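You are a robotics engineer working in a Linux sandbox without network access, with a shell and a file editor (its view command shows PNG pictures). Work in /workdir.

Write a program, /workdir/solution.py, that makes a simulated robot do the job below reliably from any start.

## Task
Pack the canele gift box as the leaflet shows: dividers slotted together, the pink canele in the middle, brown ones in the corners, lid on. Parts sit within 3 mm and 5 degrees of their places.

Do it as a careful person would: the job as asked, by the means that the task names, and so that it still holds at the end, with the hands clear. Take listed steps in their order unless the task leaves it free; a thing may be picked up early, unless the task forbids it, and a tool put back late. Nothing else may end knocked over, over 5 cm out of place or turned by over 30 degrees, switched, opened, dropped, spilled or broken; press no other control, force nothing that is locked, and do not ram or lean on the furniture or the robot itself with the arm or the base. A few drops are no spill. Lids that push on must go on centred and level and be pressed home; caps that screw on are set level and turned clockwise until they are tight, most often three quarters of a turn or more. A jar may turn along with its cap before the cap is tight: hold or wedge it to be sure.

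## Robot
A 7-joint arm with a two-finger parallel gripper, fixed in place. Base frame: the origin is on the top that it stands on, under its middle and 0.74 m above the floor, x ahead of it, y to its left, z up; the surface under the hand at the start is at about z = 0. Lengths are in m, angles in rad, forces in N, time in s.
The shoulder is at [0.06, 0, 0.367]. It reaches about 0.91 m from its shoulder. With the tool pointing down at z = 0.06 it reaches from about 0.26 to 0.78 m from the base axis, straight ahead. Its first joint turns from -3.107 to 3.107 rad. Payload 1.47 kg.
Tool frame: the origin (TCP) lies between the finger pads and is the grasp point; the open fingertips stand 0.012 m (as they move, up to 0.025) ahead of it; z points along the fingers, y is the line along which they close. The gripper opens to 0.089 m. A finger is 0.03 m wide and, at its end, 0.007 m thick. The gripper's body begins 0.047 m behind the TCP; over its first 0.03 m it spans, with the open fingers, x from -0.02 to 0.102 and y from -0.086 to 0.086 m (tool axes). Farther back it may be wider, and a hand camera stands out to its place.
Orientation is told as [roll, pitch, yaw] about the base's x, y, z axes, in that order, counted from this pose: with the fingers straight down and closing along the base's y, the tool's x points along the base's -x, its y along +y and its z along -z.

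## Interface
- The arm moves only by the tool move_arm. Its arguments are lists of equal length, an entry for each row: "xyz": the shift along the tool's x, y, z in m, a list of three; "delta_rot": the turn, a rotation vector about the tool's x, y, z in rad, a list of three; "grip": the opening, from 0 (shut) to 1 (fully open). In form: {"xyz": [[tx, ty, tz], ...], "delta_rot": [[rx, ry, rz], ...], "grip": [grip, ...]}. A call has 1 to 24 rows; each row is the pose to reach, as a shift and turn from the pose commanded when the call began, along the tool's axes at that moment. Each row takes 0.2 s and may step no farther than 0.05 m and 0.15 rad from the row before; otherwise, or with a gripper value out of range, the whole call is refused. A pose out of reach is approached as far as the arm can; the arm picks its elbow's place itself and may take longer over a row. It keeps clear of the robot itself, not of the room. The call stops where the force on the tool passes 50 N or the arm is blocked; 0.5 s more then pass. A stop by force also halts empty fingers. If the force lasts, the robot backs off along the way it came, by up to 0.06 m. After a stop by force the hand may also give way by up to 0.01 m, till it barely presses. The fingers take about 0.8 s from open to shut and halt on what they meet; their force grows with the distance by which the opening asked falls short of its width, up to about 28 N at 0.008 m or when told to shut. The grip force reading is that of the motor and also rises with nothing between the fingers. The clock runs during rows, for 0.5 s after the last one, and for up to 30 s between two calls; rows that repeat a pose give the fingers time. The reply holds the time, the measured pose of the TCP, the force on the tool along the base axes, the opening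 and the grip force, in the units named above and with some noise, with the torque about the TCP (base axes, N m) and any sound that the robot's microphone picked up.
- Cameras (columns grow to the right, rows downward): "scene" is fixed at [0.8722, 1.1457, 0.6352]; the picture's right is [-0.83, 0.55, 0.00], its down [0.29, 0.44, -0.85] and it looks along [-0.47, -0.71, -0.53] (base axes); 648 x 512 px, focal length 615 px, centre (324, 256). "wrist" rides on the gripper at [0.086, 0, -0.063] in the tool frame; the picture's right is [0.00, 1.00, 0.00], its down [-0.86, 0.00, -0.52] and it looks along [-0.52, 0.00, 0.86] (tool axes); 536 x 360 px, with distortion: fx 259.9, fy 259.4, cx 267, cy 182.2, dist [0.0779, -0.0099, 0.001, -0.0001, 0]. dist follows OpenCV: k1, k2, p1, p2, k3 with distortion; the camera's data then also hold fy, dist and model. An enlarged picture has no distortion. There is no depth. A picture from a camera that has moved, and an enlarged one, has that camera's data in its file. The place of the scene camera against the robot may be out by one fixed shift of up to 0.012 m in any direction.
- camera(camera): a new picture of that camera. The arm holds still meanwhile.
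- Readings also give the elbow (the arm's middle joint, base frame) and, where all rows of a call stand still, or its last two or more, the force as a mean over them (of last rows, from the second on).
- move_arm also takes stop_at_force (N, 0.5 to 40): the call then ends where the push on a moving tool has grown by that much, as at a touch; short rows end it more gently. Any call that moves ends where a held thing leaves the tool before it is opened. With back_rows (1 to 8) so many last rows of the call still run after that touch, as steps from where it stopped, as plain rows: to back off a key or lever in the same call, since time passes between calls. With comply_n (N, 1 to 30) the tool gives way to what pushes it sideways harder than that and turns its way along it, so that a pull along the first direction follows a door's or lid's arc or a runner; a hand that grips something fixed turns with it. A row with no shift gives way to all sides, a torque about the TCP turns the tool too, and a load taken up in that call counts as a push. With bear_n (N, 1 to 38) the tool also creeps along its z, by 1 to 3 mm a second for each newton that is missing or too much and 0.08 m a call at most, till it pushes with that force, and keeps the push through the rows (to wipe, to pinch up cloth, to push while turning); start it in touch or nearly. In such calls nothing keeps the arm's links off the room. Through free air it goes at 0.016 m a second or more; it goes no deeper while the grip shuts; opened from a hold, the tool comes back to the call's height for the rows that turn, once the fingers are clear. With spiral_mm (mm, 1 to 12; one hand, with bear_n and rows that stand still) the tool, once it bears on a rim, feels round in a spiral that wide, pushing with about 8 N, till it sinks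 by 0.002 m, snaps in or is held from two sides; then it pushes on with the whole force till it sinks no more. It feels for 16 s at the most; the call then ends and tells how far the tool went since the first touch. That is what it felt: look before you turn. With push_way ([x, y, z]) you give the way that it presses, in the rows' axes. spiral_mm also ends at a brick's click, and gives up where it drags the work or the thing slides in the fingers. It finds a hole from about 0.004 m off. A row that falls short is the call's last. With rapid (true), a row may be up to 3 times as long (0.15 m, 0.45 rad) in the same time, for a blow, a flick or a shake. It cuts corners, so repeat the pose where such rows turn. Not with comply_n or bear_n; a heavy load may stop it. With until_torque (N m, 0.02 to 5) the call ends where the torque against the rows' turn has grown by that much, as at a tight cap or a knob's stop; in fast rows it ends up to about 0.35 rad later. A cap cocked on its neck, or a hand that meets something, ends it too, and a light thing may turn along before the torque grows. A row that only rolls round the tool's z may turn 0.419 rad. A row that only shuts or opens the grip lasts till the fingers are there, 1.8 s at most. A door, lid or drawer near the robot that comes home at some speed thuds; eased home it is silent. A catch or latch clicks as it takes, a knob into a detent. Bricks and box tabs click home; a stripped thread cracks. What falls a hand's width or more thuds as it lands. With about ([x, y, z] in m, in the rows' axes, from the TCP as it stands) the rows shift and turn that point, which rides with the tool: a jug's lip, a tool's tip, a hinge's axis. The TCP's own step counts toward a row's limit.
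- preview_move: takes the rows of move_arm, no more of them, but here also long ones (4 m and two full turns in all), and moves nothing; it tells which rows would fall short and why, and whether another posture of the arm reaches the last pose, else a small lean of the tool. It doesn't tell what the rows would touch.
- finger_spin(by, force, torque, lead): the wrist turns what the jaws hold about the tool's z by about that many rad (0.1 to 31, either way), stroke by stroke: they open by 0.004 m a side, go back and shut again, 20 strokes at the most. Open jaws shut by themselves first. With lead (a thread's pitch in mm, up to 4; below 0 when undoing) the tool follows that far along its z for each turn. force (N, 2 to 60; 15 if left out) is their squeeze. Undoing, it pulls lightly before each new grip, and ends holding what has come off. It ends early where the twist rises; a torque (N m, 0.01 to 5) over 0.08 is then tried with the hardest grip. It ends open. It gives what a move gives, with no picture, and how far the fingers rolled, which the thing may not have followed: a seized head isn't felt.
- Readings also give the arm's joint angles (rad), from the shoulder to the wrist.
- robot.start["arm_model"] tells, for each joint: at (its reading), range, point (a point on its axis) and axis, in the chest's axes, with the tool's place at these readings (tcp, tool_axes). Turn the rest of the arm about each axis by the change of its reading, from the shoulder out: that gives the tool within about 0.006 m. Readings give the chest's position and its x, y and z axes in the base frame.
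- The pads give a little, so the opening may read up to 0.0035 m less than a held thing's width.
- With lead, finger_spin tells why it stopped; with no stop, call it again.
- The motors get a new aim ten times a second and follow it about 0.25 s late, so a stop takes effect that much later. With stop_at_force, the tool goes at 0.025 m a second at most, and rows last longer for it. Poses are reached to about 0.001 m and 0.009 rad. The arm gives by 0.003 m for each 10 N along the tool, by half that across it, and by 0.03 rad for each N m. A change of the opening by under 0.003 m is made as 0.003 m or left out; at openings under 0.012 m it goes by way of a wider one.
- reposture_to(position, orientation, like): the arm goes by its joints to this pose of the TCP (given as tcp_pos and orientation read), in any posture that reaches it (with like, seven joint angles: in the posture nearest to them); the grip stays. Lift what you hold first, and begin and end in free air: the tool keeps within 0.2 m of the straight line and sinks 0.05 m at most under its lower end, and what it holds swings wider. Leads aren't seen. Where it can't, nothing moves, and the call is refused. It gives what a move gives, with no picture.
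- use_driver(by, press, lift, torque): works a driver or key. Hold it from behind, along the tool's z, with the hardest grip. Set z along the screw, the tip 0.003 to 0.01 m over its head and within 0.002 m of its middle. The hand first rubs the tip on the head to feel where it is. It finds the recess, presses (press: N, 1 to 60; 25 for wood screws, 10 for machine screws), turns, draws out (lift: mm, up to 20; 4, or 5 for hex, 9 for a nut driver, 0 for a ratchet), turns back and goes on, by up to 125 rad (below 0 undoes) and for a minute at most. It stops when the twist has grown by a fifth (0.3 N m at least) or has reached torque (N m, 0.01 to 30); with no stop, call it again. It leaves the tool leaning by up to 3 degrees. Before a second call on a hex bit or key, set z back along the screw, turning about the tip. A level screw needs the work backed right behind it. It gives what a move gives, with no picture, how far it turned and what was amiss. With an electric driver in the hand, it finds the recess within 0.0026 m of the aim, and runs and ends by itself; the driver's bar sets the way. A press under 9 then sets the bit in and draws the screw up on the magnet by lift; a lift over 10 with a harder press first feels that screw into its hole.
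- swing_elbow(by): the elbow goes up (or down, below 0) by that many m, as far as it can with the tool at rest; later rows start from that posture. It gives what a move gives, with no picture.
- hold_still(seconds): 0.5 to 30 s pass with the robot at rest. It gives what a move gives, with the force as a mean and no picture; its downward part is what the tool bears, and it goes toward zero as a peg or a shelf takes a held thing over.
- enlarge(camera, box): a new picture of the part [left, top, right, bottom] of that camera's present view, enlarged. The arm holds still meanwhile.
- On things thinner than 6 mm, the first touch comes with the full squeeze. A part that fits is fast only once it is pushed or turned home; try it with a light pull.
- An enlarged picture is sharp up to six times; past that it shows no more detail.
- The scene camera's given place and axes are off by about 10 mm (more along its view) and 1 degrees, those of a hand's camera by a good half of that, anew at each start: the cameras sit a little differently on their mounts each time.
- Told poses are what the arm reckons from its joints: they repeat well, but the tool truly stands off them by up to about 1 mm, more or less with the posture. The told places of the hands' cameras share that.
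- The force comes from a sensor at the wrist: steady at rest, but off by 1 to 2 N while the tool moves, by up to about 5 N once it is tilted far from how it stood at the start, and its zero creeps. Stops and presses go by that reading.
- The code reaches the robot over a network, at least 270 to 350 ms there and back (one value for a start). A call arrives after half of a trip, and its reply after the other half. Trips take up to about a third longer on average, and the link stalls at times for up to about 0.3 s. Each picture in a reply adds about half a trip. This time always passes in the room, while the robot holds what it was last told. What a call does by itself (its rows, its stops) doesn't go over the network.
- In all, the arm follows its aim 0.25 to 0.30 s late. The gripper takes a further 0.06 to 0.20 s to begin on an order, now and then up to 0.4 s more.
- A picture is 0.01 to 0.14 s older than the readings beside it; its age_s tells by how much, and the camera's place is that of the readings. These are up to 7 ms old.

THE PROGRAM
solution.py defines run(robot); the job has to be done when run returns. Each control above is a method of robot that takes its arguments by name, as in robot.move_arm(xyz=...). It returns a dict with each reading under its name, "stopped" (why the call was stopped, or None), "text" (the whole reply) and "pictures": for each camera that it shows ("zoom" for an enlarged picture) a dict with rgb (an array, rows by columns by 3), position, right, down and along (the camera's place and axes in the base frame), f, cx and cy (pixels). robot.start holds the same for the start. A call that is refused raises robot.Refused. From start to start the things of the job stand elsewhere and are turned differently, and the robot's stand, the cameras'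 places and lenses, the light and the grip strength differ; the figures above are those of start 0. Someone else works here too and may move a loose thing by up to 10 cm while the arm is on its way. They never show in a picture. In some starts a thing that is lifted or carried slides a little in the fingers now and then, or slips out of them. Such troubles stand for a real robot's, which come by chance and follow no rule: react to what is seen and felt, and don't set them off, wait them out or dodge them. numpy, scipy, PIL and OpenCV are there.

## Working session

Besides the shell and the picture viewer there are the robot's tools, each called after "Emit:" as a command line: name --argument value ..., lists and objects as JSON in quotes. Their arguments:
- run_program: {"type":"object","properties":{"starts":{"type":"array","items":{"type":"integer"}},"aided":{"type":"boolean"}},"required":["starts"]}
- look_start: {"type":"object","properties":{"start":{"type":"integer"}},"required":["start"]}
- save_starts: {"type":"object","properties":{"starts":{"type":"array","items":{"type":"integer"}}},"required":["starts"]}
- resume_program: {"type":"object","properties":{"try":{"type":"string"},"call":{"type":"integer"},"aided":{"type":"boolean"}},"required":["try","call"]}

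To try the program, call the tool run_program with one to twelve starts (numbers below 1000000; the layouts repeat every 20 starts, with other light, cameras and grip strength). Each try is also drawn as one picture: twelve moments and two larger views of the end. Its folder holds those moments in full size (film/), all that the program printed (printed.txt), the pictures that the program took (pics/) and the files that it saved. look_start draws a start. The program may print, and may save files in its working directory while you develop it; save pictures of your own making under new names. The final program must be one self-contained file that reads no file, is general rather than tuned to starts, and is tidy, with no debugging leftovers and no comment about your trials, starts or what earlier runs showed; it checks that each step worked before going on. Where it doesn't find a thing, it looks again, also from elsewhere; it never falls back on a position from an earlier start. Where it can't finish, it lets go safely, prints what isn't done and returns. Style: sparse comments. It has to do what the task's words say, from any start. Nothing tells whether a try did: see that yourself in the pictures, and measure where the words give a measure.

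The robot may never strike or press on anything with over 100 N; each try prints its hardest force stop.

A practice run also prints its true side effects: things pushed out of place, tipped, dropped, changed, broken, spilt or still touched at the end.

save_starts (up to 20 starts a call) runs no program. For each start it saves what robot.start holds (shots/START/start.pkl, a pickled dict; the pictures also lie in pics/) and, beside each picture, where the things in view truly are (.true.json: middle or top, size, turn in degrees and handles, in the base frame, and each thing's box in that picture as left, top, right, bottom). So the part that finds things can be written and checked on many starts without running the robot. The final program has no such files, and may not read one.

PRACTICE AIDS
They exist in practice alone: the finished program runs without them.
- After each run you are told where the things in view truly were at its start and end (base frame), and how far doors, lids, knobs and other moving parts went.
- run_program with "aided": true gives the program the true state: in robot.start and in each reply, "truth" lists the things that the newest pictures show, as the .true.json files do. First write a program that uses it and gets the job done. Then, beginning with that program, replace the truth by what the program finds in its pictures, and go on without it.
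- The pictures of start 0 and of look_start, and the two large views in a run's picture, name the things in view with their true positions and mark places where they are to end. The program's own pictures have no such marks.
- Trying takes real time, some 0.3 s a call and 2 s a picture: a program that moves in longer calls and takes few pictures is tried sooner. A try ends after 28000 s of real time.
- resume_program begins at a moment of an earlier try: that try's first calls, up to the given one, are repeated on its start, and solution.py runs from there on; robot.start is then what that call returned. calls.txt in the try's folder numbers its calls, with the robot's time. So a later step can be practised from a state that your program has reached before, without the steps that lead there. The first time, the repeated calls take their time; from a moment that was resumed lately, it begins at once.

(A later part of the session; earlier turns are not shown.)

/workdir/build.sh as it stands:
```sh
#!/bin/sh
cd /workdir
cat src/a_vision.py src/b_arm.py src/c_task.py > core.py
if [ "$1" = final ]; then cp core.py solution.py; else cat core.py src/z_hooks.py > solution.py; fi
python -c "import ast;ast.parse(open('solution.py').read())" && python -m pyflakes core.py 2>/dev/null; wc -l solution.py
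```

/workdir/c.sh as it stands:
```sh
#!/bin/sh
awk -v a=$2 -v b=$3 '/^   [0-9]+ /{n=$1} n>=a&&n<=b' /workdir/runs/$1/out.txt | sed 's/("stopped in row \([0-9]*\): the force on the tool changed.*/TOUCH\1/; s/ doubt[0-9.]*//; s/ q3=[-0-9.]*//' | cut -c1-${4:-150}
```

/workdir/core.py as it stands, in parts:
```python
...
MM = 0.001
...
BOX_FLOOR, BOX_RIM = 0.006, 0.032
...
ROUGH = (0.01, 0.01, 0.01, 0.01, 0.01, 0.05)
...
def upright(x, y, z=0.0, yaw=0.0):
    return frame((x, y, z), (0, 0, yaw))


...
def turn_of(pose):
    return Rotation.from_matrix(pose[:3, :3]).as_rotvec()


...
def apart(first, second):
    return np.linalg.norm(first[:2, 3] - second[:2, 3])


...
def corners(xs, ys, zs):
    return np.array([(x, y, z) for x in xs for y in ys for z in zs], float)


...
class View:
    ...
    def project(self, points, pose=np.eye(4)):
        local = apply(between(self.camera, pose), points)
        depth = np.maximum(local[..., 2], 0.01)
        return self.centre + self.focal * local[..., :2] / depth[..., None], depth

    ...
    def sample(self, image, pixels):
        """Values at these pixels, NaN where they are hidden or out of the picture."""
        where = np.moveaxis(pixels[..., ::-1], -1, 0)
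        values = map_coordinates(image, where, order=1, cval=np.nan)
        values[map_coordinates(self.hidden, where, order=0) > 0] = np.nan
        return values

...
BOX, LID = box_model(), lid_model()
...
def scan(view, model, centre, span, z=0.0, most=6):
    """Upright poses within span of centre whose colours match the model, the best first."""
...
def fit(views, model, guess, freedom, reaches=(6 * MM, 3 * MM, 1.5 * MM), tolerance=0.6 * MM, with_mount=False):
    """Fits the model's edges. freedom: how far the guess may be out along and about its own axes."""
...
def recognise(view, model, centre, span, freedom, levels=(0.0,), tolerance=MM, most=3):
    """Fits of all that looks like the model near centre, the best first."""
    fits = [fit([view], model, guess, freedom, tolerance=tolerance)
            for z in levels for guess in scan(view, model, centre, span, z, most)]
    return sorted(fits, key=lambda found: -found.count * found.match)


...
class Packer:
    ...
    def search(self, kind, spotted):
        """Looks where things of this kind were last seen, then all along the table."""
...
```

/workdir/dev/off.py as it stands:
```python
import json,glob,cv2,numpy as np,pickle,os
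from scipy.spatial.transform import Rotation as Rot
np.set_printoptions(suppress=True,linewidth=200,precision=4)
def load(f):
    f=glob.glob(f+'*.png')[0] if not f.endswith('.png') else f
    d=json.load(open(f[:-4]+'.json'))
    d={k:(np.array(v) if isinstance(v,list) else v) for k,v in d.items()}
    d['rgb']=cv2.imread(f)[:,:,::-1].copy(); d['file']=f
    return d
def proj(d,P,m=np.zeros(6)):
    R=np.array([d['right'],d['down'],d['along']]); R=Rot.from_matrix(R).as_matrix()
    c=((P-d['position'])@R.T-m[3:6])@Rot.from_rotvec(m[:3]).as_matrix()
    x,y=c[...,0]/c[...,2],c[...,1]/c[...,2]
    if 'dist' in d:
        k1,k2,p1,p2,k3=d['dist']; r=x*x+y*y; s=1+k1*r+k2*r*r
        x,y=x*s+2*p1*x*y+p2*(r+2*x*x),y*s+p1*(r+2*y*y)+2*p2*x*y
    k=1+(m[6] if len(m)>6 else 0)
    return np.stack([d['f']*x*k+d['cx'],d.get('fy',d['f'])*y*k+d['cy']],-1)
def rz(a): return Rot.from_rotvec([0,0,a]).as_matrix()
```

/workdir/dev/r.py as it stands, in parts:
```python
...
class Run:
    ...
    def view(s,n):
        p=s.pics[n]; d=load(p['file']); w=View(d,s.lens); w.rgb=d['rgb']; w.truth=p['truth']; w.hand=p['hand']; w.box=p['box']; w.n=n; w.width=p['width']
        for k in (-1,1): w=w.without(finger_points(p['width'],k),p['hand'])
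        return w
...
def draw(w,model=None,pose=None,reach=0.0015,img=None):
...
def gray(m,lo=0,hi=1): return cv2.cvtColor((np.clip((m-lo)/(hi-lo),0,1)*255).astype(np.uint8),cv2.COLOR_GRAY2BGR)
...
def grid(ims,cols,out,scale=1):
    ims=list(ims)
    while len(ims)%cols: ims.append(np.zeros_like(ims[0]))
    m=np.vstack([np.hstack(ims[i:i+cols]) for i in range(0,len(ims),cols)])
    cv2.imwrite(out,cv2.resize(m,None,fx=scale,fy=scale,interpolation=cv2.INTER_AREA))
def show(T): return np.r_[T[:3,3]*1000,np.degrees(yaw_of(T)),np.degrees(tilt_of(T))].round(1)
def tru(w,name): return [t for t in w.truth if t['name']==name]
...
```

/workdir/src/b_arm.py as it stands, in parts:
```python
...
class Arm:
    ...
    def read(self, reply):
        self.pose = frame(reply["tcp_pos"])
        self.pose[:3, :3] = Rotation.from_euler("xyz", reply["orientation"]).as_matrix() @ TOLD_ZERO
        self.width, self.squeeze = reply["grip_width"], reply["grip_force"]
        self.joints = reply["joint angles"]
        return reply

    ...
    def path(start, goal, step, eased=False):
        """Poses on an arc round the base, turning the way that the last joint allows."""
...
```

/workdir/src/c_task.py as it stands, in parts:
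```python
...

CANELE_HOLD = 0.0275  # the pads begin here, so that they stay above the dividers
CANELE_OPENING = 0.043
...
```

```bash
cd /workdir; cat > dev/h16.py <<'E'
from r import *
import re
for d in sorted(glob.glob('/workdir/runs/'+sys.argv[1]+'_*')):
    if not os.path.exists(d+'/log.pkl'): continue
    L=pickle.load(open(d+'/log.pkl','rb')); ins={p['n'] for p in L['pics'] if 'inspect' in p['who']}
    B=[f['pose'] for f in L['fits'] if f['model']=='box' and f['n'][0] in ins]
    ls=open(d+'/out.txt').read().split('\n'); out=[]
    for a,b in zip(ls,ls[1:]):
        if 'touch2.5' in b:
            f=lambda l: float(re.search(r'F\[([^\]]*)\]',l)[1].split(',')[2]); z=float(re.search(r'\[([^\]]*)\]',b)[1].split()[2])
            if z<60.3 and 'F[' in a: out.append('%.1f:%.1f%s'%(z,f(b)-f(a),'T' if 'TOUCH' in b else ''))
    print(d[-3:],' '.join('%.1f'%(apart(a,b)*1000) for a,b in zip(B[3:],B[4:])),'|',' '.join(out))
E
python dev/h16.py 042; python dev/h16.py 039
```

```text
138 0.1 0.3 0.6 0.2 0.4 0.1 0.1 0.1 0.1 0.4 0.4 0.2 0.3 0.4 0.4 0.3 0.1 0.0 0.3 0.5 0.3 0.2 0.2 0.2 0.1 | 56.5:1.5 56.9:0.7 57.0:-0.1 56.8:0.9 56.8:0.5 56.2:0.4 56.6:0.3 55.9:-0.3 56.7:0.0 57.2:0.7 57.2:-0.2
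139 0.3 0.3 0.1 0.3 0.1 0.3 0.3 0.1 0.4 0.4 0.2 0.1 0.3 0.5 | 57.0:0.3 56.2:0.0 56.9:0.0 56.9:0.0 56.3:0.8 56.4:-0.2 56.5:0.8 57.2:-0.1 55.8:0.5
140 0.3 0.2 0.3 0.1 0.2 0.1 0.5 0.2 0.2 0.1 0.3 0.1 | 56.4:0.4 56.4:0.4 56.8:0.7 56.5:0.3 56.9:-0.2 56.4:-0.1 57.7:0.1 56.9:0.7 56.7:0.3
141 0.3 0.3 0.2 0.3 0.1 0.1 0.1 0.1 0.3 0.1 | 56.5:-0.2 56.8:0.1 56.0:0.4 57.1:-0.1 56.8:0.1 57.8:0.1 56.5:-0.2 56.6:0.1 56.1:0.7
142 0.3 0.5 0.5 0.5 0.2 0.1 0.2 0.2 0.2 0.3 0.4 0.2 | 56.7:0.5 56.3:0.0 56.2:-0.1 56.7:0.1 56.9:0.8 56.4:1.1 55.5:0.1 56.2:-0.1 57.0:-0.2 56.2:0.1
143 0.3 0.3 0.1 0.2 0.2 0.1 0.2 0.3 0.4 0.1 | 57.3:-0.3 57.0:0.1 56.7:0.5 56.2:0.3 56.6:0.0 56.5:0.0 57.2:0.1 56.5:-0.2 56.1:0.1
145 0.3 0.1 0.5 0.1 0.1 0.0 0.1 0.4 0.1 0.2 0.1 | 56.3:2.3 57.3:0.2 56.0:0.6 56.5:0.4 56.2:0.1 57.5:0.2 56.3:0.4 56.9:-0.2 56.1:0.6 57.0:-0.1
146 0.2 0.0 0.2 0.1 0.4 0.5 0.4 0.1 0.3 0.3 0.2 0.1 | 56.4:1.3 57.2:-0.5 56.8:0.0 56.4:0.5 56.1:0.9 56.5:0.9 56.5:0.2 56.5:-0.3 56.0:-0.4 56.1:0.3 56.2:0.9
147 0.5 0.4 0.2 0.2 0.2 0.3 0.3 0.3 0.2 0.2 | 56.9:0.2 57.1:0.8 56.7:0.5 56.3:1.0 56.6:0.3 56.7:1.3 57.4:0.6 56.8:0.0 56.6:0.0
148 0.1 0.4 0.5 0.3 0.1 0.1 0.1 0.2 0.8 2.3 4.5 0.1 1.0 0.1 0.1 0.2 0.1 | 56.6:0.4 57.7:0.5 56.5:0.1 57.0:0.2 57.3:0.6 57.1:0.4 56.7:0.2 57.7:0.4 58.1:-0.1 57.9:0.9 56.6:0.3 57.3:0.1 57.7:0.1
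149 0.3 0.4 0.2 0.1 0.1 0.2 0.1 0.1 0.4 0.2 | 57.5:1.2 57.0:0.4 56.8:0.4 57.6:0.1 56.5:0.6 56.7:0.5 56.7:0.3 56.7:-0.2 56.5:0.3
130 0.2 0.2 0.1 0.3 0.2 0.1 0.1 0.3 0.4 0.2 | 56.7:0.6 56.6:-0.1 55.8:0.4 56.4:-0.2 57.0:0.4 56.4:0.7 57.1:0.5 56.4:0.8 56.7:0.3
131 0.1 0.4 0.3 0.0 0.3 0.5 0.4 0.2 0.2 0.2 0.1 0.2 0.0 | 56.4:-0.2 56.8:0.6 57.0:-0.2 56.9:0.5 56.9:0.2 56.8:0.4 56.9:-0.3 56.5:0.0 56.0:-0.3
132 0.2 0.1 0.2 0.3 0.1 0.1 0.1 0.4 0.2 0.1 0.1 | 56.8:0.4 56.8:0.0 56.4:0.1 56.8:0.0 56.9:0.1 56.8:0.2 56.9:0.4 57.2:0.5 57.3:0.0 56.4:-0.1
133 0.2 0.1 0.1 0.8 0.2 0.4 0.3 0.2 0.4 0.5 0.3 0.1 0.3 0.1 0.3 0.1 0.0 0.2 0.3 0.3 0.1 0.0 0.2 0.1 0.1 | 56.4:0.6 56.9:0.0 57.3:0.6 57.0:0.0 56.7:0.1 55.9:0.4 56.7:0.0 57.3:2.4 56.8:0.2
134 0.2 0.3 0.4 0.5 0.1 0.6 0.6 0.2 0.3 0.2 0.1 | 56.7:0.7 56.6:-0.1 56.6:-0.1 56.6:1.0 56.7:0.5 56.7:0.4 56.6:0.6 57.0:-0.1 56.7:0.8 56.3:0.5
135 0.4 0.1 0.3 0.2 0.4 0.6 0.5 0.1 0.1 0.3 0.1 0.2 | 57.4:0.6 57.1:0.5 56.1:1.0 56.9:0.6 56.7:1.1 56.6:-0.1 56.9:0.7 56.5:1.2 57.3:-0.3
136 0.3 0.3 0.2 0.1 0.2 0.2 0.1 0.3 0.6 0.3 | 56.4:0.9 56.9:0.0 56.1:0.2 56.6:-0.2 55.9:0.1 57.0:0.1 56.7:0.1 56.3:0.2 56.9:0.2
137 0.1 0.3 0.3 0.1 0.2 0.4 0.2 0.6 0.2 0.5 0.4 0.3 0.0 | 56.5:0.7 56.4:-0.2 56.7:0.5 56.1:1.2 56.5:0.7 57.0:0.6 56.9:0.5 56.7:0.2 56.2:0.3 56.7:0.3
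138 0.1 0.3 0.3 0.1 0.3 0.3 0.3 0.4 0.5 0.2 0.4 0.4 0.1 0.2 0.3 0.2 | 56.2:0.1 56.0:0.2 56.1:0.5 56.6:0.1 59.0:0.4 56.7:0.1 56.9:0.4 56.7:0.3 56.8:-0.2
139 0.4 0.2 0.2 0.2 0.2 0.2 0.1 0.3 0.3 0.2 0.1 0.1 0.4 0.3 0.2 0.2 0.1 0.1 0.1 0.1 0.2 0.2 0.3 0.3 0.2 0.1 | 56.0:0.3 57.2:0.0 56.1:0.7 56.5:0.3 56.8:0.1 57.1:0.2 56.6:0.1 56.5:0.1
```

```bash
cd /workdir; sed -i 's/^CANELE_HOLD = 0.0275 /CANELE_HOLD = 0.0285 /' src/c_task.py; ./build.sh; grep -n "CANELE_HOLD" src/*.py; df -h /workdir | tail -1
```

```text
1691 solution.py
src/c_task.py:16:CANELE_HOLD = 0.0285  # the pads begin here, so that they stay above the dividers
src/c_task.py:27:    hand = hand_at(apply(pose, (0, 0, CANELE_HOLD)), facing, tilt)
/dev/vda        252G  2.4G   79G   3% /
```

Emit:
run_program --starts '[150,151,152,153,154,155,156,157,158,159,164,148]' --aided true

```text
start 150: the program ran to its end; ended at 674 s after 379 calls; force stops 0; side effects: none; picture: runs/043_start150/film.png
truly, at the start (base frame, m): paulownia box middle [0.462, 0.313, 0.016], turned 95.0 degrees; box divider middle [0.436, 0.475, 0.023], turned 172.0 degrees; box divider middle [0.441, 0.509, 0.023], turned 172.0 degrees; box divider middle [0.445, 0.542, 0.023], turned 172.0 degrees; box divider middle [0.45, 0.576, 0.023], turned 172.0 degrees; plain canele middle [0.375, 0.005, 0.029], turned 90.0 degrees; plain canele middle [0.375, 0.08, 0.029], turned 107.0 degrees; plain canele middle [0.375, 0.155, 0.029], turned 124.0 degrees; plain canele middle [0.45, 0.005, 0.029], turned 141.0 degrees; matcha canele middle [0.45, 0.08, 0.029], turned 158.0 degrees; matcha canele middle [0.45, 0.155, 0.029], turned 175.0 degrees; matcha canele middle [0.524, -0.024, 0.029], turned -21.0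 degrees; matcha canele middle [0.525, 0.08, 0.029], turned -151.0 degrees; berry canele middle [0.525, 0.155, 0.029], turned -134.0 degrees; wooden box lid middle [0.423, 0.749, 0.036], turned 52.0 degrees; canele board middle [0.45, 0.08, 0.005], turned 90.0 degrees
truly, at the end (base frame, m): paulownia box middle [0.462, 0.313, 0.016], turned 96.0 degrees; wooden box lid middle [0.462, 0.312, 0.042], turned 96.0 degrees; canele box leaflet middle [0.212, 0.391, 0.133], turned 89.0 degrees; divider board middle [0.443, 0.525, 0.01], turned 81.0 degrees; canele board middle [0.45, 0.08, 0.005], turned 90.0 degrees
The gift box is packed.
off 0.8 0.7 1.0 1.8 0.8 0.6 1.9 1.1 1.1 calls 379

start 151: the program ran to its end; ended at 657 s after 375 calls; force stops 0; side effects: none; picture: runs/043_start151/film.png
truly, at the start (base frame, m): paulownia box middle [0.402, 0.385, 0.016], turned 95.0 degrees; box divider middle [0.386, 0.531, 0.023], turned 173.0 degrees; box divider middle [0.389, 0.564, 0.023], turned 173.0 degrees; box divider middle [0.393, 0.598, 0.023], turned 173.0 degrees; box divider middle [0.397, 0.632, 0.023], turned 173.0 degrees; plain canele middle [0.325, 0.055, 0.029], turned 90.0 degrees; plain canele middle [0.325, 0.13, 0.029], turned 107.0 degrees; plain canele middle [0.325, 0.205, 0.029], turned 124.0 degrees; plain canele middle [0.4, 0.055, 0.029], turned 141.0 degrees; matcha canele middle [0.4, 0.13, 0.029], turned 158.0 degrees; matcha canele middle [0.4, 0.205, 0.029], turned 175.0 degrees; matcha canele middle [0.456, -0.023, 0.017], turned 165.0 degrees; matcha canele middle [0.475, 0.13, 0.029], turned -151.0 degrees; berry canele middle [0.475, 0.205, 0.029], turned -134.0 degrees; wooden box lid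 middle [0.407, 0.77, 0.036], turned 92.0 degrees; canele box leaflet middle [0.159, 0.408, 0.133], turned 88.0 degrees
truly, at the end (base frame, m): paulownia box middle [0.402, 0.385, 0.016], turned 95.0 degrees; wooden box lid middle [0.401, 0.385, 0.042], turned 95.0 degrees; canele box leaflet middle [0.159, 0.408, 0.133], turned 88.0 degrees; divider board middle [0.391, 0.58, 0.01], turned 83.0 degrees; canele board middle [0.4, 0.13, 0.005], turned 90.0 degrees
The gift box is packed.
off 0.8 0.6 0.6 0.6 0.6 0.6 1.0 1.3 0.5 calls 373

start 152: the program ran to its end; ended at 589 s after 336 calls; force stops 0; side effects: none; picture: runs/043_start152/film.png
truly, at the start (base frame, m): paulownia box middle [0.455, 0.332, 0.016], turned 81.0 degrees; box divider middle [0.45, 0.474, 0.023], turned -180.0 degrees; box divider middle [0.45, 0.508, 0.023], turned -180.0 degrees; box divider middle [0.45, 0.542, 0.023], turned -180.0 degrees; box divider middle [0.45, 0.576, 0.023], turned -180.0 degrees; plain canele middle [0.375, 0.005, 0.029], turned 90.0 degrees; plain canele middle [0.375, 0.08, 0.029], turned 107.0 degrees; plain canele middle [0.375, 0.155, 0.029], turned 124.0 degrees; plain canele middle [0.45, 0.005, 0.029], turned 141.0 degrees; matcha canele middle [0.45, 0.08, 0.029], turned 158.0 degrees; matcha canele middle [0.46, 0.167, 0.029], turned 66.0 degrees; matcha canele middle [0.525, 0.005, 0.029], turned -168.0 degrees; matcha canele middle [0.525, 0.08, 0.029], turned -151.0 degrees; berry canele middle [0.525, 0.155, 0.029], turned -134.0 degrees; wooden box lid middle [0.433, 0.755, 0.036], turned 1.0 degrees; canele box leaflet middle [0.216, 0.383, 0.133], turned 92.0 degrees
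truly, at the end (base frame, m): paulownia box middle [0.456, 0.333, 0.016], turned 81.0 degrees; wooden box lid middle [0.456, 0.332, 0.042], turned 81.0 degrees; canele box leaflet middle [0.216, 0.383, 0.133], turned 92.0 degrees; divider board middle [0.45, 0.525, 0.01], turned 90.0 degrees; canele board middle [0.45, 0.08, 0.005], turned 90.0 degrees
The gift box is packed.
off 0.6 0.6 1.1 0.6 0.7 0.8 1.1 0.7 1.5 calls 336

start 153: the program ran to its end; ended at 707 s after 379 calls; force stops 0; side effects: none; picture: runs/043_start153/film.png
truly, at the start (base frame, m): paulownia box middle [0.395, 0.327, 0.016], turned 95.0 degrees; box divider middle [0.384, 0.483, 0.023], turned 167.0 degrees; box divider middle [0.392, 0.516, 0.023], turned 167.0 degrees; box divider middle [0.399, 0.549, 0.023], turned 167.0 degrees; box divider middle [0.407, 0.582, 0.023], turned 167.0 degrees; plain canele middle [0.325, 0.005, 0.029], turned 90.0 degrees; plain canele middle [0.325, 0.08, 0.029], turned 107.0 degrees; plain canele middle [0.325, 0.155, 0.029], turned 124.0 degrees; plain canele middle [0.4, 0.005, 0.029], turned 141.0 degrees; matcha canele middle [0.4, 0.08, 0.029], turned 158.0 degrees; matcha canele middle [0.4, 0.155, 0.029], turned 175.0 degrees; matcha canele middle [0.475, 0.005, 0.029], turned -168.0 degrees; matcha canele middle [0.475, 0.08, 0.029], turned -151.0 degrees; berry canele middle [0.475, 0.155, 0.029], turned -134.0 degrees; wooden box lid middle [0.454, 0.748, 0.036], turned -108.0 degrees; canele box leaflet middle [0.153, 0.359, 0.133], turned 90.0 degrees
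truly, at the end (base frame, m): paulownia box middle [0.396, 0.326, 0.016], turned 95.0 degrees; wooden box lid middle [0.396, 0.326, 0.042], turned -84.0 degrees; canele box leaflet middle [0.153, 0.359, 0.133], turned 90.0 degrees; divider board middle [0.395, 0.533, 0.01], turned 77.0 degrees; canele board middle [0.4, 0.08, 0.005], turned 90.0 degrees
The gift box is packed.
off 1.5 1.2 0.8 0.7 1.5 1.0 0.6 0.9 1.1 calls 379

start 154: the program ran to its end; ended at 774 s after 453 calls; force stops 0; side effects: none; picture: runs/043_start154/film.png
truly, at the start (base frame, m): paulownia box middle [0.395, 0.327, 0.016], turned 94.0 degrees; box divider middle [0.4, 0.474, 0.023], turned -180.0 degrees; box divider middle [0.4, 0.508, 0.023], turned -180.0 degrees; box divider middle [0.4, 0.542, 0.023], turned -180.0 degrees; box divider middle [0.4, 0.576, 0.023], turned -180.0 degrees; plain canele middle [0.325, 0.005, 0.029], turned 90.0 degrees; plain canele middle [0.325, 0.08, 0.029], turned 107.0 degrees; plain canele middle [0.325, 0.155, 0.029], turned 124.0 degrees; plain canele middle [0.4, 0.005, 0.029], turned 141.0 degrees; matcha canele middle [0.4, 0.08, 0.029], turned 158.0 degrees; matcha canele middle [0.4, 0.155, 0.029], turned 175.0 degrees; matcha canele middle [0.46, -0.063, 0.019], turned -77.0 degrees; matcha canele middle [0.475, 0.08, 0.029], turned -151.0 degrees; berry canele middle [0.475, 0.155, 0.029], turned -134.0 degrees; wooden box lid middle [0.377, 0.74, 0.036], turned 115.0 degrees; canele board middle [0.4, 0.08, 0.005], turned 90.0 degrees
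truly, at the end (base frame, m): paulownia box middle [0.396, 0.328, 0.016], turned 93.0 degrees; wooden box lid middle [0.396, 0.329, 0.042], turned 93.0 degrees; canele box leaflet middle [0.157, 0.362, 0.133], turned 88.0 degrees; divider board middle [0.4, 0.525, 0.01], turned 90.0 degrees; canele board middle [0.4, 0.08, 0.005], turned 90.0 degrees
T 203 pack_canele the move was stopped: stopped in row 8: the held thing left the tool; the commanded pose is now the measured one
The gift box is packed.
off 1.2 1.2 0.6 0.8 0.6 1.4 0.6 0.6 0.5 calls 453

start 155: the program ran to its end; ended at 597 s after 342 calls; force stops 0; side effects: none; picture: runs/043_start155/film.png
truly, at the start (base frame, m): paulownia box middle [0.383, 0.386, 0.016], turned 3.0 degrees; box divider middle [0.4, 0.524, 0.023], turned -180.0 degrees; box divider middle [0.4, 0.558, 0.023], turned -180.0 degrees; box divider middle [0.4, 0.592, 0.023], turned -180.0 degrees; box divider middle [0.4, 0.626, 0.023], turned -180.0 degrees; plain canele middle [0.325, 0.055, 0.029], turned 90.0 degrees; plain canele middle [0.325, 0.13, 0.029], turned 107.0 degrees; plain canele middle [0.325, 0.205, 0.029], turned 124.0 degrees; plain canele middle [0.4, 0.055, 0.029], turned 141.0 degrees; matcha canele middle [0.4, 0.13, 0.029], turned 158.0 degrees; matcha canele middle [0.4, 0.205, 0.029], turned 175.0 degrees; matcha canele middle [0.472, 0.041, 0.029], turned 37.0 degrees; matcha canele middle [0.475, 0.13, 0.029], turned -151.0 degrees; berry canele middle [0.475, 0.205, 0.029], turned -134.0 degrees; wooden box lid middle [0.301, 0.786, 0.036], turned -143.0 degrees; canele box leaflet middle [0.165, 0.4, 0.133], turned 90.0 degrees
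truly, at the end (base frame, m): paulownia box middle [0.384, 0.385, 0.016], turned 3.0 degrees; wooden box lid middle [0.384, 0.385, 0.042], turned -177.0 degrees; canele box leaflet middle [0.165, 0.4, 0.133], turned 90.0 degrees; divider board middle [0.4, 0.574, 0.01], turned 90.0 degrees; canele board middle [0.4, 0.13, 0.005], turned 90.0 degrees; yellow t-shirt middle [-0.069, 0.441, 0.039], its own corners (two of the hem, then the upper outer ends) [[0.01, 0.449, 0.007], [-0.061, 0.437, 0.006], [-0.118, 0.539, 0.006], [-0.015, 0.365, 0.006]], the middle of its top edge [-0.156, 0.465, 0.013], 20% lying open
The gift box is packed.
off 0.6 0.8 1.2 1.5 0.9 0.9 1.1 1.9 1.5 calls 342

start 156: the program ran to its end; ended at 706 s after 397 calls; force stops 0; side effects: none; picture: runs/043_start156/film.png
truly, at the start (base frame, m): paulownia box middle [0.388, 0.375, 0.016], turned 85.0 degrees; box divider middle [0.41, 0.529, 0.023], turned 178.0 degrees; box divider middle [0.411, 0.563, 0.023], turned 178.0 degrees; box divider middle [0.413, 0.597, 0.023], turned 178.0 degrees; box divider middle [0.414, 0.631, 0.023], turned 178.0 degrees; plain canele middle [0.325, 0.055, 0.029], turned 90.0 degrees; plain canele middle [0.325, 0.13, 0.029], turned 107.0 degrees; plain canele middle [0.325, 0.205, 0.029], turned 124.0 degrees; plain canele middle [0.4, 0.055, 0.029], turned 141.0 degrees; matcha canele middle [0.4, 0.13, 0.029], turned 158.0 degrees; matcha canele middle [0.4, 0.205, 0.029], turned 175.0 degrees; matcha canele middle [0.475, 0.055, 0.029], turned -168.0 degrees; matcha canele middle [0.475, 0.13, 0.029], turned -151.0 degrees; berry canele middle [0.475, 0.205, 0.029], turned -134.0 degrees; wooden box lid middle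 [0.301, 0.789, 0.036], turned 18.0 degrees; canele box leaflet middle [0.165, 0.4, 0.133], turned 90.0 degrees
truly, at the end (base frame, m): paulownia box middle [0.387, 0.375, 0.016], turned 85.0 degrees; wooden box lid middle [0.388, 0.375, 0.042], turned -5.0 degrees; canele box leaflet middle [0.165, 0.4, 0.133], turned 90.0 degrees; divider board middle [0.412, 0.576, 0.01], turned 88.0 degrees; canele board middle [0.4, 0.13, 0.005], turned 90.0 degrees
T 25 pack_divider the move was stopped: stopped in row 4: the held thing left the tool; the commanded pose is now the measured one
T 82 pack_divider the move was stopped: stopped in row 4: the held thing left the tool; the commanded pose is now the measured one
T 216 pack_canele the move was stopped: stopped in row 1: the held thing left the tool; the commanded pose is now the measured one
The gift box is packed.
off 0.8 0.8 0.6 0.6 1.3 0.6 0.6 1.0 1.1 calls 397

start 157: the program ran to its end; ended at 795 s after 443 calls; force stops 0; side effects: none; picture: runs/043_start157/film.png
truly, at the start (base frame, m): paulownia box middle [0.409, 0.326, 0.016], turned 97.0 degrees; box divider middle [0.4, 0.474, 0.023], turned -180.0 degrees; box divider middle [0.4, 0.508, 0.023], turned -180.0 degrees; box divider middle [0.4, 0.542, 0.023], turned -180.0 degrees; box divider middle [0.4, 0.576, 0.023], turned -180.0 degrees; plain canele middle [0.325, 0.005, 0.029], turned 90.0 degrees; plain canele middle [0.325, 0.08, 0.029], turned 107.0 degrees; plain canele middle [0.325, 0.155, 0.029], turned 124.0 degrees; plain canele middle [0.389, 0.004, 0.029], turned -55.0 degrees; matcha canele middle [0.4, 0.08, 0.029], turned 158.0 degrees; matcha canele middle [0.4, 0.155, 0.029], turned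 175.0 degrees; matcha canele middle [0.475, 0.005, 0.029], turned -168.0 degrees; matcha canele middle [0.475, 0.08, 0.029], turned -151.0 degrees; berry canele middle [0.475, 0.155, 0.029], turned -134.0 degrees; wooden box lid middle [0.469, 0.736, 0.036], turned -35.0 degrees; canele board middle [0.4, 0.08, 0.005], turned 90.0 degrees
truly, at the end (base frame, m): paulownia box middle [0.412, 0.328, 0.016], turned 98.0 degrees; wooden box lid middle [0.412, 0.327, 0.042], turned 8.0 degrees; canele box leaflet middle [0.159, 0.369, 0.133], turned 91.0 degrees; divider board middle [0.399, 0.522, 0.01], turned 91.0 degrees; canele board middle [0.4, 0.08, 0.005], turned 90.0 degrees
T 27 pack_divider the divider is not in the fingers as it was
T 95 pack_divider the move was stopped: stopped in row 9: the held thing left the tool; the commanded pose is now the measured one
T 111 lay_across_corner the fingers met something beside the divider
The gift box is packed.
off 0.6 1.1 0.9 0.6 1.3 1.3 1.1 1.2 1.5 calls 442

start 158: the program ran to its end; ended at 721 s after 390 calls; force stops 0; side effects: none; picture: runs/043_start158/film.png
truly, at the start (base frame, m): paulownia box middle [0.285, 0.379, 0.016], turned 77.0 degrees; box divider middle [0.294, 0.539, 0.023], turned -174.0 degrees; box divider middle [0.29, 0.573, 0.023], turned -174.0 degrees; box divider middle [0.287, 0.607, 0.023], turned -174.0 degrees; box divider middle [0.283, 0.641, 0.023], turned -174.0 degrees; plain canele middle [0.234, 0.035, 0.029], turned -57.0 degrees; plain canele middle [0.225, 0.13, 0.029], turned 107.0 degrees; plain canele middle [0.225, 0.205, 0.029], turned 124.0 degrees; plain canele middle [0.3, 0.055, 0.029], turned 141.0 degrees; matcha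 canele middle [0.3, 0.13, 0.029], turned 158.0 degrees; matcha canele middle [0.3, 0.205, 0.029], turned 175.0 degrees; matcha canele middle [0.367, 0.001, 0.024], turned -130.0 degrees; matcha canele middle [0.375, 0.13, 0.029], turned -151.0 degrees; berry canele middle [0.375, 0.205, 0.029], turned -134.0 degrees; wooden box lid middle [0.298, 0.784, 0.036], turned 90.0 degrees; canele box leaflet middle [0.061, 0.431, 0.133], turned 91.0 degrees
truly, at the end (base frame, m): paulownia box middle [0.285, 0.38, 0.016], turned 77.0 degrees; wooden box lid middle [0.284, 0.38, 0.042], turned 77.0 degrees; canele box leaflet middle [0.061, 0.431, 0.133], turned 91.0 degrees; divider board middle [0.289, 0.589, 0.01], turned 96.0 degrees; canele board middle [0.3, 0.13, 0.005], turned 90.0 degrees; yellow t-shirt middle [-0.169, 0.441, 0.039], its own corners (two of the hem, then the upper outer ends) [[-0.09, 0.449, 0.007], [-0.161, 0.437, 0.006], [-0.218, 0.539, 0.006], [-0.115, 0.365, 0.006]], the middle of its top edge [-0.256, 0.465, 0.013], 20% lying open
The gift box is packed.
off 0.6 0.6 0.9 0.9 0.6 0.6 1.4 1.1 1.1 calls 390

start 159: the program ran to its end; ended at 220 s after 113 calls; force stops 0; side effects: none; picture: runs/043_start159/film.png
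truly, at the start (base frame, m): paulownia box middle [0.326, 0.382, 0.016], turned 99.0 degrees; box divider middle [0.276, 0.535, 0.023], turned -177.0 degrees; box divider middle [0.274, 0.569, 0.023], turned -177.0 degrees; box divider middle [0.272, 0.603, 0.023], turned -177.0 degrees; box divider middle [0.27, 0.637, 0.023], turned -177.0 degrees; plain canele middle [0.225, 0.055, 0.029], turned 90.0 degrees; plain canele middle [0.225, 0.13, 0.029], turned 107.0 degrees; plain canele middle [0.225, 0.205, 0.029], turned 124.0 degrees; plain canele middle [0.3, 0.055, 0.029], turned 141.0 degrees; matcha canele middle [0.3, 0.13, 0.029], turned 158.0 degrees; matcha canele middle [0.3, 0.205, 0.029], turned 175.0 degrees; matcha canele middle [0.367, 0.02, 0.029], turned 115.0 degrees; matcha canele middle [0.375, 0.13, 0.029], turned -151.0 degrees; berry canele middle [0.375, 0.205, 0.029], turned -134.0 degrees; wooden box lid middle [0.227, 0.786, 0.036], turned 95.0 degrees; canele board middle [0.3, 0.13, 0.005], turned 90.0 degrees
truly, at the end (base frame, m): paulownia box middle [0.326, 0.382, 0.016], turned 99.0 degrees; box divider middle [0.276, 0.535, 0.023], turned -177.0 degrees; box divider middle [0.274, 0.569, 0.023], turned -177.0 degrees; box divider middle [0.272, 0.603, 0.023], turned -177.0 degrees; box divider middle [0.27, 0.637, 0.023], turned -177.0 degrees; plain canele middle [0.225, 0.055, 0.029], turned 90.0 degrees; plain canele middle [0.225, 0.13, 0.029], turned 107.0 degrees; plain canele middle [0.225, 0.205, 0.029], turned 124.0 degrees; plain canele middle [0.3, 0.055, 0.029], turned 141.0 degrees; matcha canele middle [0.3, 0.13, 0.029], turned 158.0 degrees; matcha canele middle [0.3, 0.205, 0.029], turned 175.0 degrees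; matcha canele middle [0.367, 0.02, 0.029], turned 115.0 degrees; matcha canele middle [0.375, 0.13, 0.029], turned -151.0 degrees; berry canele middle [0.375, 0.205, 0.029], turned -134.0 degrees; wooden box lid middle [0.227, 0.786, 0.036], turned 95.0 degrees; divider board middle [0.273, 0.586, 0.01], turned 93.0 degrees
T 14 get_bearings the box is no longer where it was
T 30 get_bearings the box is no longer where it was
T 46 get_bearings the box is no longer where it was
T 62 get_bearings the box is no longer where it was
T 79 get_bearings the box is no longer where it was
T 95 get_bearings the box is no longer where it was
T 111 get_bearings the box is no longer where it was
Stopped, as the box is no longer where it was. Not done: finding the box, a white divider, a white divider, a red divider, a red divider, a pink canele, a green canele, a green canele, a green canele, a green canele, a brown canele, a brown canele, a brown canele, a brown canele, the check of the caneles, the lid.

start 164: the program ran to its end; ended at 644 s after 371 calls; force stops 0; side effects: none; picture: runs/043_start164/film.png
truly, at the start (base frame, m): paulownia box middle [0.483, 0.333, 0.016], turned 82.0 degrees; box divider middle [0.45, 0.474, 0.023], turned -180.0 degrees; box divider middle [0.45, 0.508, 0.023], turned -180.0 degrees; box divider middle [0.45, 0.542, 0.023], turned -180.0 degrees; box divider middle [0.45, 0.576, 0.023], turned -180.0 degrees; plain canele middle [0.375, 0.005, 0.029], turned 90.0 degrees; plain canele middle [0.375, 0.08, 0.029], turned 107.0 degrees; plain canele middle [0.375, 0.155, 0.029], turned 124.0 degrees; plain canele middle [0.45, 0.005, 0.029], turned 141.0 degrees; matcha canele middle [0.45, 0.08,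 0.029], turned 158.0 degrees; matcha canele middle [0.45, 0.155, 0.029], turned 175.0 degrees; matcha canele middle [0.49, -0.064, 0.019], turned -32.0 degrees; matcha canele middle [0.525, 0.08, 0.029], turned -151.0 degrees; berry canele middle [0.525, 0.155, 0.029], turned -134.0 degrees; wooden box lid middle [0.359, 0.737, 0.036], turned 91.0 degrees; canele box leaflet middle [0.214, 0.38, 0.133], turned 90.0 degrees
truly, at the end (base frame, m): paulownia box middle [0.485, 0.335, 0.016], turned 83.0 degrees; wooden box lid middle [0.486, 0.334, 0.042], turned 82.0 degrees; canele box leaflet middle [0.214, 0.38, 0.133], turned 90.0 degrees; divider board middle [0.449, 0.525, 0.01], turned 90.0 degrees; canele board middle [0.45, 0.08, 0.005], turned 90.0 degrees
The gift box is packed.
off 1.2 0.5 1.1 1.5 1.1 1.1 1.1 1.1 0.5 calls 371

start 148: the program ran to its end; ended at 795 s after 471 calls; force stops 0; side effects: none; picture: runs/043_start148/film.png
truly, at the start (base frame, m): paulownia box middle [0.463, 0.316, 0.016], turned 91.0 degrees; box divider middle [0.462, 0.474, 0.023], turned 179.0 degrees; box divider middle [0.463, 0.508, 0.023], turned 179.0 degrees; box divider middle [0.463, 0.542, 0.023], turned 179.0 degrees; box divider middle [0.463, 0.576, 0.023], turned 179.0 degrees; plain canele middle [0.375, 0.005, 0.029], turned 90.0 degrees; plain canele middle [0.375, 0.08, 0.029], turned 107.0 degrees; plain canele middle [0.375, 0.155, 0.029], turned 124.0 degrees; plain canele middle [0.45, 0.005, 0.029], turned 141.0 degrees; matcha canele middle [0.45, 0.08, 0.029], turned 158.0 degrees; matcha canele middle [0.46, 0.166, 0.029], turned 45.0 degrees; matcha canele middle [0.525, 0.005, 0.029], turned -168.0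 degrees; matcha canele middle [0.525, 0.08, 0.029], turned -151.0 degrees; berry canele middle [0.525, 0.155, 0.029], turned -134.0 degrees; wooden box lid middle [0.409, 0.735, 0.036], turned -174.0 degrees; canele box leaflet middle [0.217, 0.326, 0.133], turned 89.0 degrees
truly, at the end (base frame, m): paulownia box middle [0.463, 0.316, 0.016], turned 92.0 degrees; wooden box lid middle [0.463, 0.316, 0.042], turned -178.0 degrees; canele box leaflet middle [0.216, 0.326, 0.133], turned 89.0 degrees; divider board middle [0.463, 0.523, 0.01], turned 89.0 degrees; canele board middle [0.45, 0.08, 0.005], turned 90.0 degrees
T 351 pack_lid the fingers missed the knob
T 372 pack_lid the lid is out of reach
T 393 pack_lid the move was stopped: stopped in row 5: the held thing left the tool; the commanded pose is now the measured one
The gift box is packed.
off 1.5 1.3 1.5 0.5 0.8 0.8 0.8 0.9 1.1 calls 471
```

```bash
cd /workdir; ./c.sh 043_start159 1 16 130; cat > dev/h17.py <<'E'
from r import *
R=Run('043_start159'); ims=[]
for n in [n for n in R.pics if n<=14]:
    w=R.view(n); t=tru(w,'paulownia box')[0]
    fits=recognise(w, BOX, t['centre'][:2], 0.04, ROUGH, (-0.02, -0.01, 0, 0.01, 0.02), 1.5 * MM, 2)
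    low=scan(w,BOX._replace(least=0),t['centre'][:2],0.04,0,1)
    f=fit([w],BOX,upright(*t['centre'][:2],0,np.radians(t['yaw'])),ROUGH,tolerance=1.5*MM)
    print(n,[(show(f.pose).tolist(),round(f.match,2),f.count) for f in fits[:2]],show(low[0]),'| from truth',show(f.pose),round(f.match,2),f.count)
    ims.append(draw(w,BOX,fits[0].pose if fits else f.pose))
ims+=[gray(w.maps['pale']),gray(w.maps['wood'],-1.6,.6),gray(w.maps['ridge'],-1,1)]
grid(ims[-6:],3,'/workdir/m1.png',0.8)
E
python dev/h17.py
```

```text
   1 move t1 [438.1  83.1 359.8] F[-0.1, 0.4, 0.3] w88.7/88.7 g0.0 q=-0.7,-1.0,2.2,-0.6,1.4,-2.4 e0.61  
   2 repo t5 [160.4 482.7 365. ] F[0.0, 0.1, 0.0] w88.7/-1.0 g0.1 q=-0.1,-0.0,2.2,-0.0,0.9,0.0 e0.66  
   4 move t9 [317.7 406.4 335.5] F[-0.1, 0.3, -0.4] w88.7/88.8 g0.0 q=-0.0,-0.2,2.1,0.1,1.0,-0.8 e0.66  
   6 move t14 [299.8 356.5 197.9] F[-0.3, 0.3, 0.0] w88.7/88.8 g0.1 q=0.1,-0.2,2.4,-0.0,0.7,1.9 e0.66  
   7 move t16 [295.8 347.1 170.2] F[-0.3, 0.6, 0.3] w88.7/88.8 g0.1 q=0.1,-0.2,2.4,0.0,0.6,2.4 e0.65  
   9 move t20 [352.  446.2 200. ] F[-0.2, -0.2, 0.5] w88.7/88.8 g0.0 q=0.4,-0.0,1.9,0.0,0.8,0.8 e0.62  
   11 move t24 [286.7 406.7 170.4] F[-0.2, 0.2, -0.1] w88.7/88.8 g0.1 q=0.2,0.2,2.2,-0.1,0.7,-0.6 e0.64  
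   13 move t28 [340.6 419.4 109.7] F[-0.3, -0.3, 0.0] w88.7/88.8 g0.0 q=0.5,-0.1,2.1,0.1,0.6,0.8 e0.60  
TROUBLE get_bearings the box is no longer where it was call 14
   15 move t30 [340.5 419.2 109.9] F[-0.5, 0.1, 0.3] w88.7/88.8 g0.0 q=0.5,-0.1,2.1,0.1,0.6,0.8 e0.60  
   16 move t31 [340.9 419.7 120. ] F[-0.2, 0.6, -0.4] w88.7/88.8 g0.0 q=0.5,-0.1,2.1,0.1,0.6,0.8 e0.61  
STEP get_bearings
3 [([320.9, 381.1, -2.8, 8.5, 0.1], np.float64(0.97), 71), ([320.8, 381.1, -2.7, 8.5, 0.1], np.float64(0.97), 71)] [320. 382.   0.   9.   0.] | from truth [320.8 381.1  -2.6  98.5   0.1] 0.99 71
5 [([322.3, 380.6, -2.4, 8.5, 0.3], np.float64(1.0), 63), ([322.3, 380.7, -2.4, 8.5, 0.3], np.float64(1.0), 63)] [322. 382.   0.   9.   0.] | from truth [322.3 380.7  -2.3  98.5   0.3] 1.0 63
8 [([330.4, 383.1, -3.7, 8.5, 0.2], np.float64(1.0), 62), ([330.4, 383.1, -3.6, 8.5, 0.2], np.float64(1.0), 62)] [332. 380.   0.   9.   0.] | from truth [330.4 383.1  -3.6  98.5   0.2] 1.0 62
10 [([323.7, 385.5, -2.9, 8.6, 0.2], np.float64(1.0), 63), ([323.7, 385.5, -2.9, 8.6, 0.2], np.float64(1.0), 63)] [328. 388.   0.   9.   0.] | from truth [323.7 385.5  -2.8  98.6   0.2] 1.0 63
12 [([321.6, 379.3, -2.8, 8.6, 0.4], np.float64(1.0), 62), ([321.6, 379.3, -2.8, 8.6, 0.4], np.float64(1.0), 62)] [322. 382.   0.   9.   0.] | from truth [321.6 379.3  -2.8  98.6   0.4] 1.0 62
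14 [] [360. 382.   0.  54.   0.] | from truth [324.  386.   -3.2  98.6   0.3] 1.0 56
```

View /workdir/m1.png

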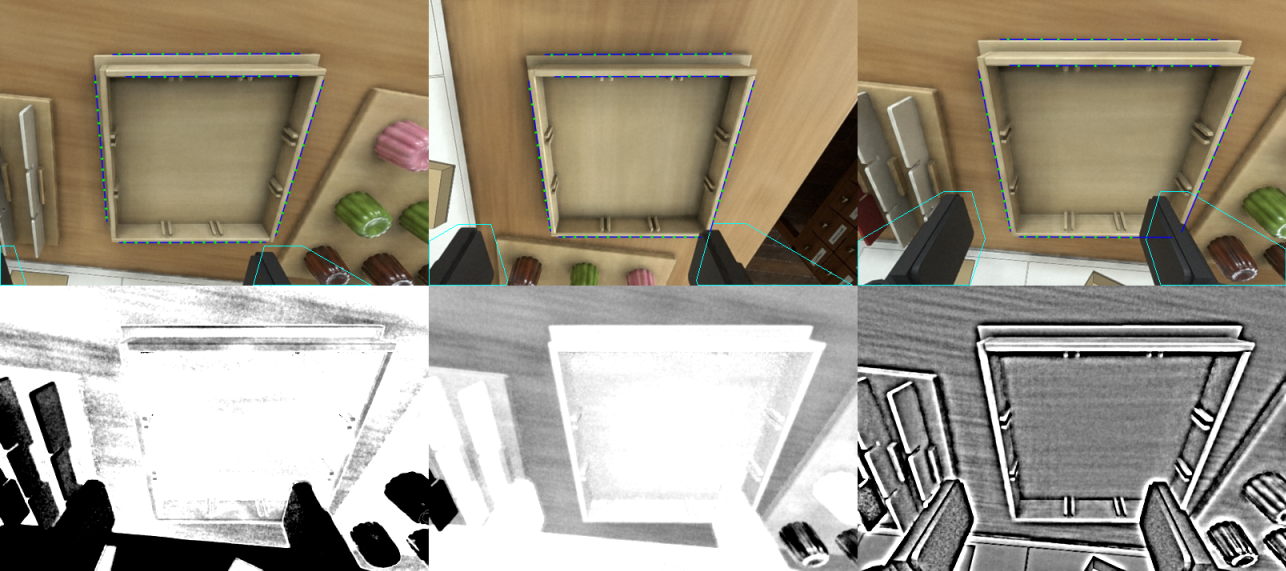

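```bash
cd /workdir; cat > dev/h18.py <<'E'
from r import *
T={}
for d in sorted(glob.glob('/workdir/runs/*/log.pkl')):
    try: L=pickle.load(open(d,'rb'))
    except Exception: continue
    if isinstance(L,dict) and L.get('lens') and int(d.split('/')[-2][:3])>=15: T[d.split('/')[-2].split('start')[1]]=np.r_[L['lens'][1],L['lens'][0][:3,3]*1000,turn_of(L['lens'][0])*1000]
A=np.array(list(T.values())); np.set_printoptions(precision=3,suppress=True,linewidth=200)
print(len(A),A.mean(0),A.std(0),A.min(0),A.max(0),sep='\n'); print(np.corrcoef(A[:,0],A[:,1])); print(np.sort(A[:,0])); print(np.sort(A[:,1]-A[:,0]))
R=Run('043_start159')
for n in [n for n in R.pics if n<=14]:
    w=R.view(n); t=tru(w,'paulownia box')[0]; steps = np.linspace(-0.05, 0.05, 11)
    pixels = w.project(corners(steps, steps, [BOX_FLOOR]), upright(*t['centre'][:2],0,np.radians(t['yaw'])))[0]
    print(n,np.array([np.nanmedian(w.sample(w.chroma[..., k], pixels)) for k in (0, 1)]))
E
python dev/h18.py
```

```text
71
[-0.169 -0.329  0.063 -0.105 -0.66  -1.61  -0.154 -1.133]
[0.037 0.036 3.461 3.486 6.421 6.053 5.025 6.214]
[ -0.275  -0.439 -10.986  -8.898 -16.652 -15.894 -15.676 -13.17 ]
[-0.08  -0.252  9.394  9.258 18.758 13.064  9.32  16.026]
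[[1.    0.665]
 [0.665 1.   ]]
[-0.275 -0.264 -0.231 -0.231 -0.227 -0.227 -0.217 -0.216 -0.213 -0.212 -0.211 -0.209 -0.206 -0.202 -0.2   -0.197 -0.196 -0.195 -0.191 -0.191 -0.187 -0.185 -0.176 -0.176 -0.175 -0.175 -0.172 -0.172
 -0.17  -0.169 -0.168 -0.168 -0.167 -0.166 -0.166 -0.165 -0.165 -0.165 -0.164 -0.164 -0.163 -0.162 -0.161 -0.16  -0.16  -0.159 -0.158 -0.157 -0.156 -0.155 -0.153 -0.151 -0.151 -0.15  -0.15  -0.148
 -0.147 -0.14  -0.135 -0.135 -0.131 -0.129 -0.127 -0.125 -0.121 -0.119 -0.115 -0.108 -0.101 -0.091 -0.08 ]
[-0.248 -0.218 -0.214 -0.212 -0.21  -0.207 -0.203 -0.197 -0.197 -0.196 -0.193 -0.19  -0.189 -0.189 -0.185 -0.184 -0.181 -0.181 -0.179 -0.179 -0.178 -0.173 -0.172 -0.17  -0.169 -0.167 -0.167 -0.165
 -0.164 -0.163 -0.162 -0.162 -0.16  -0.159 -0.155 -0.155 -0.155 -0.154 -0.152 -0.152 -0.151 -0.149 -0.148 -0.148 -0.147 -0.147 -0.146 -0.146 -0.145 -0.145 -0.142 -0.141 -0.138 -0.137 -0.136 -0.135
 -0.135 -0.134 -0.131 -0.129 -0.129 -0.127 -0.125 -0.124 -0.124 -0.119 -0.116 -0.112 -0.111 -0.108 -0.106]
3 [-0.077 -0.255]
5 [-0.078 -0.25 ]
8 [-0.076 -0.257]
10 [-0.079 -0.26 ]
12 [-0.075 -0.249]
14 [-0.079 -0.263]
```

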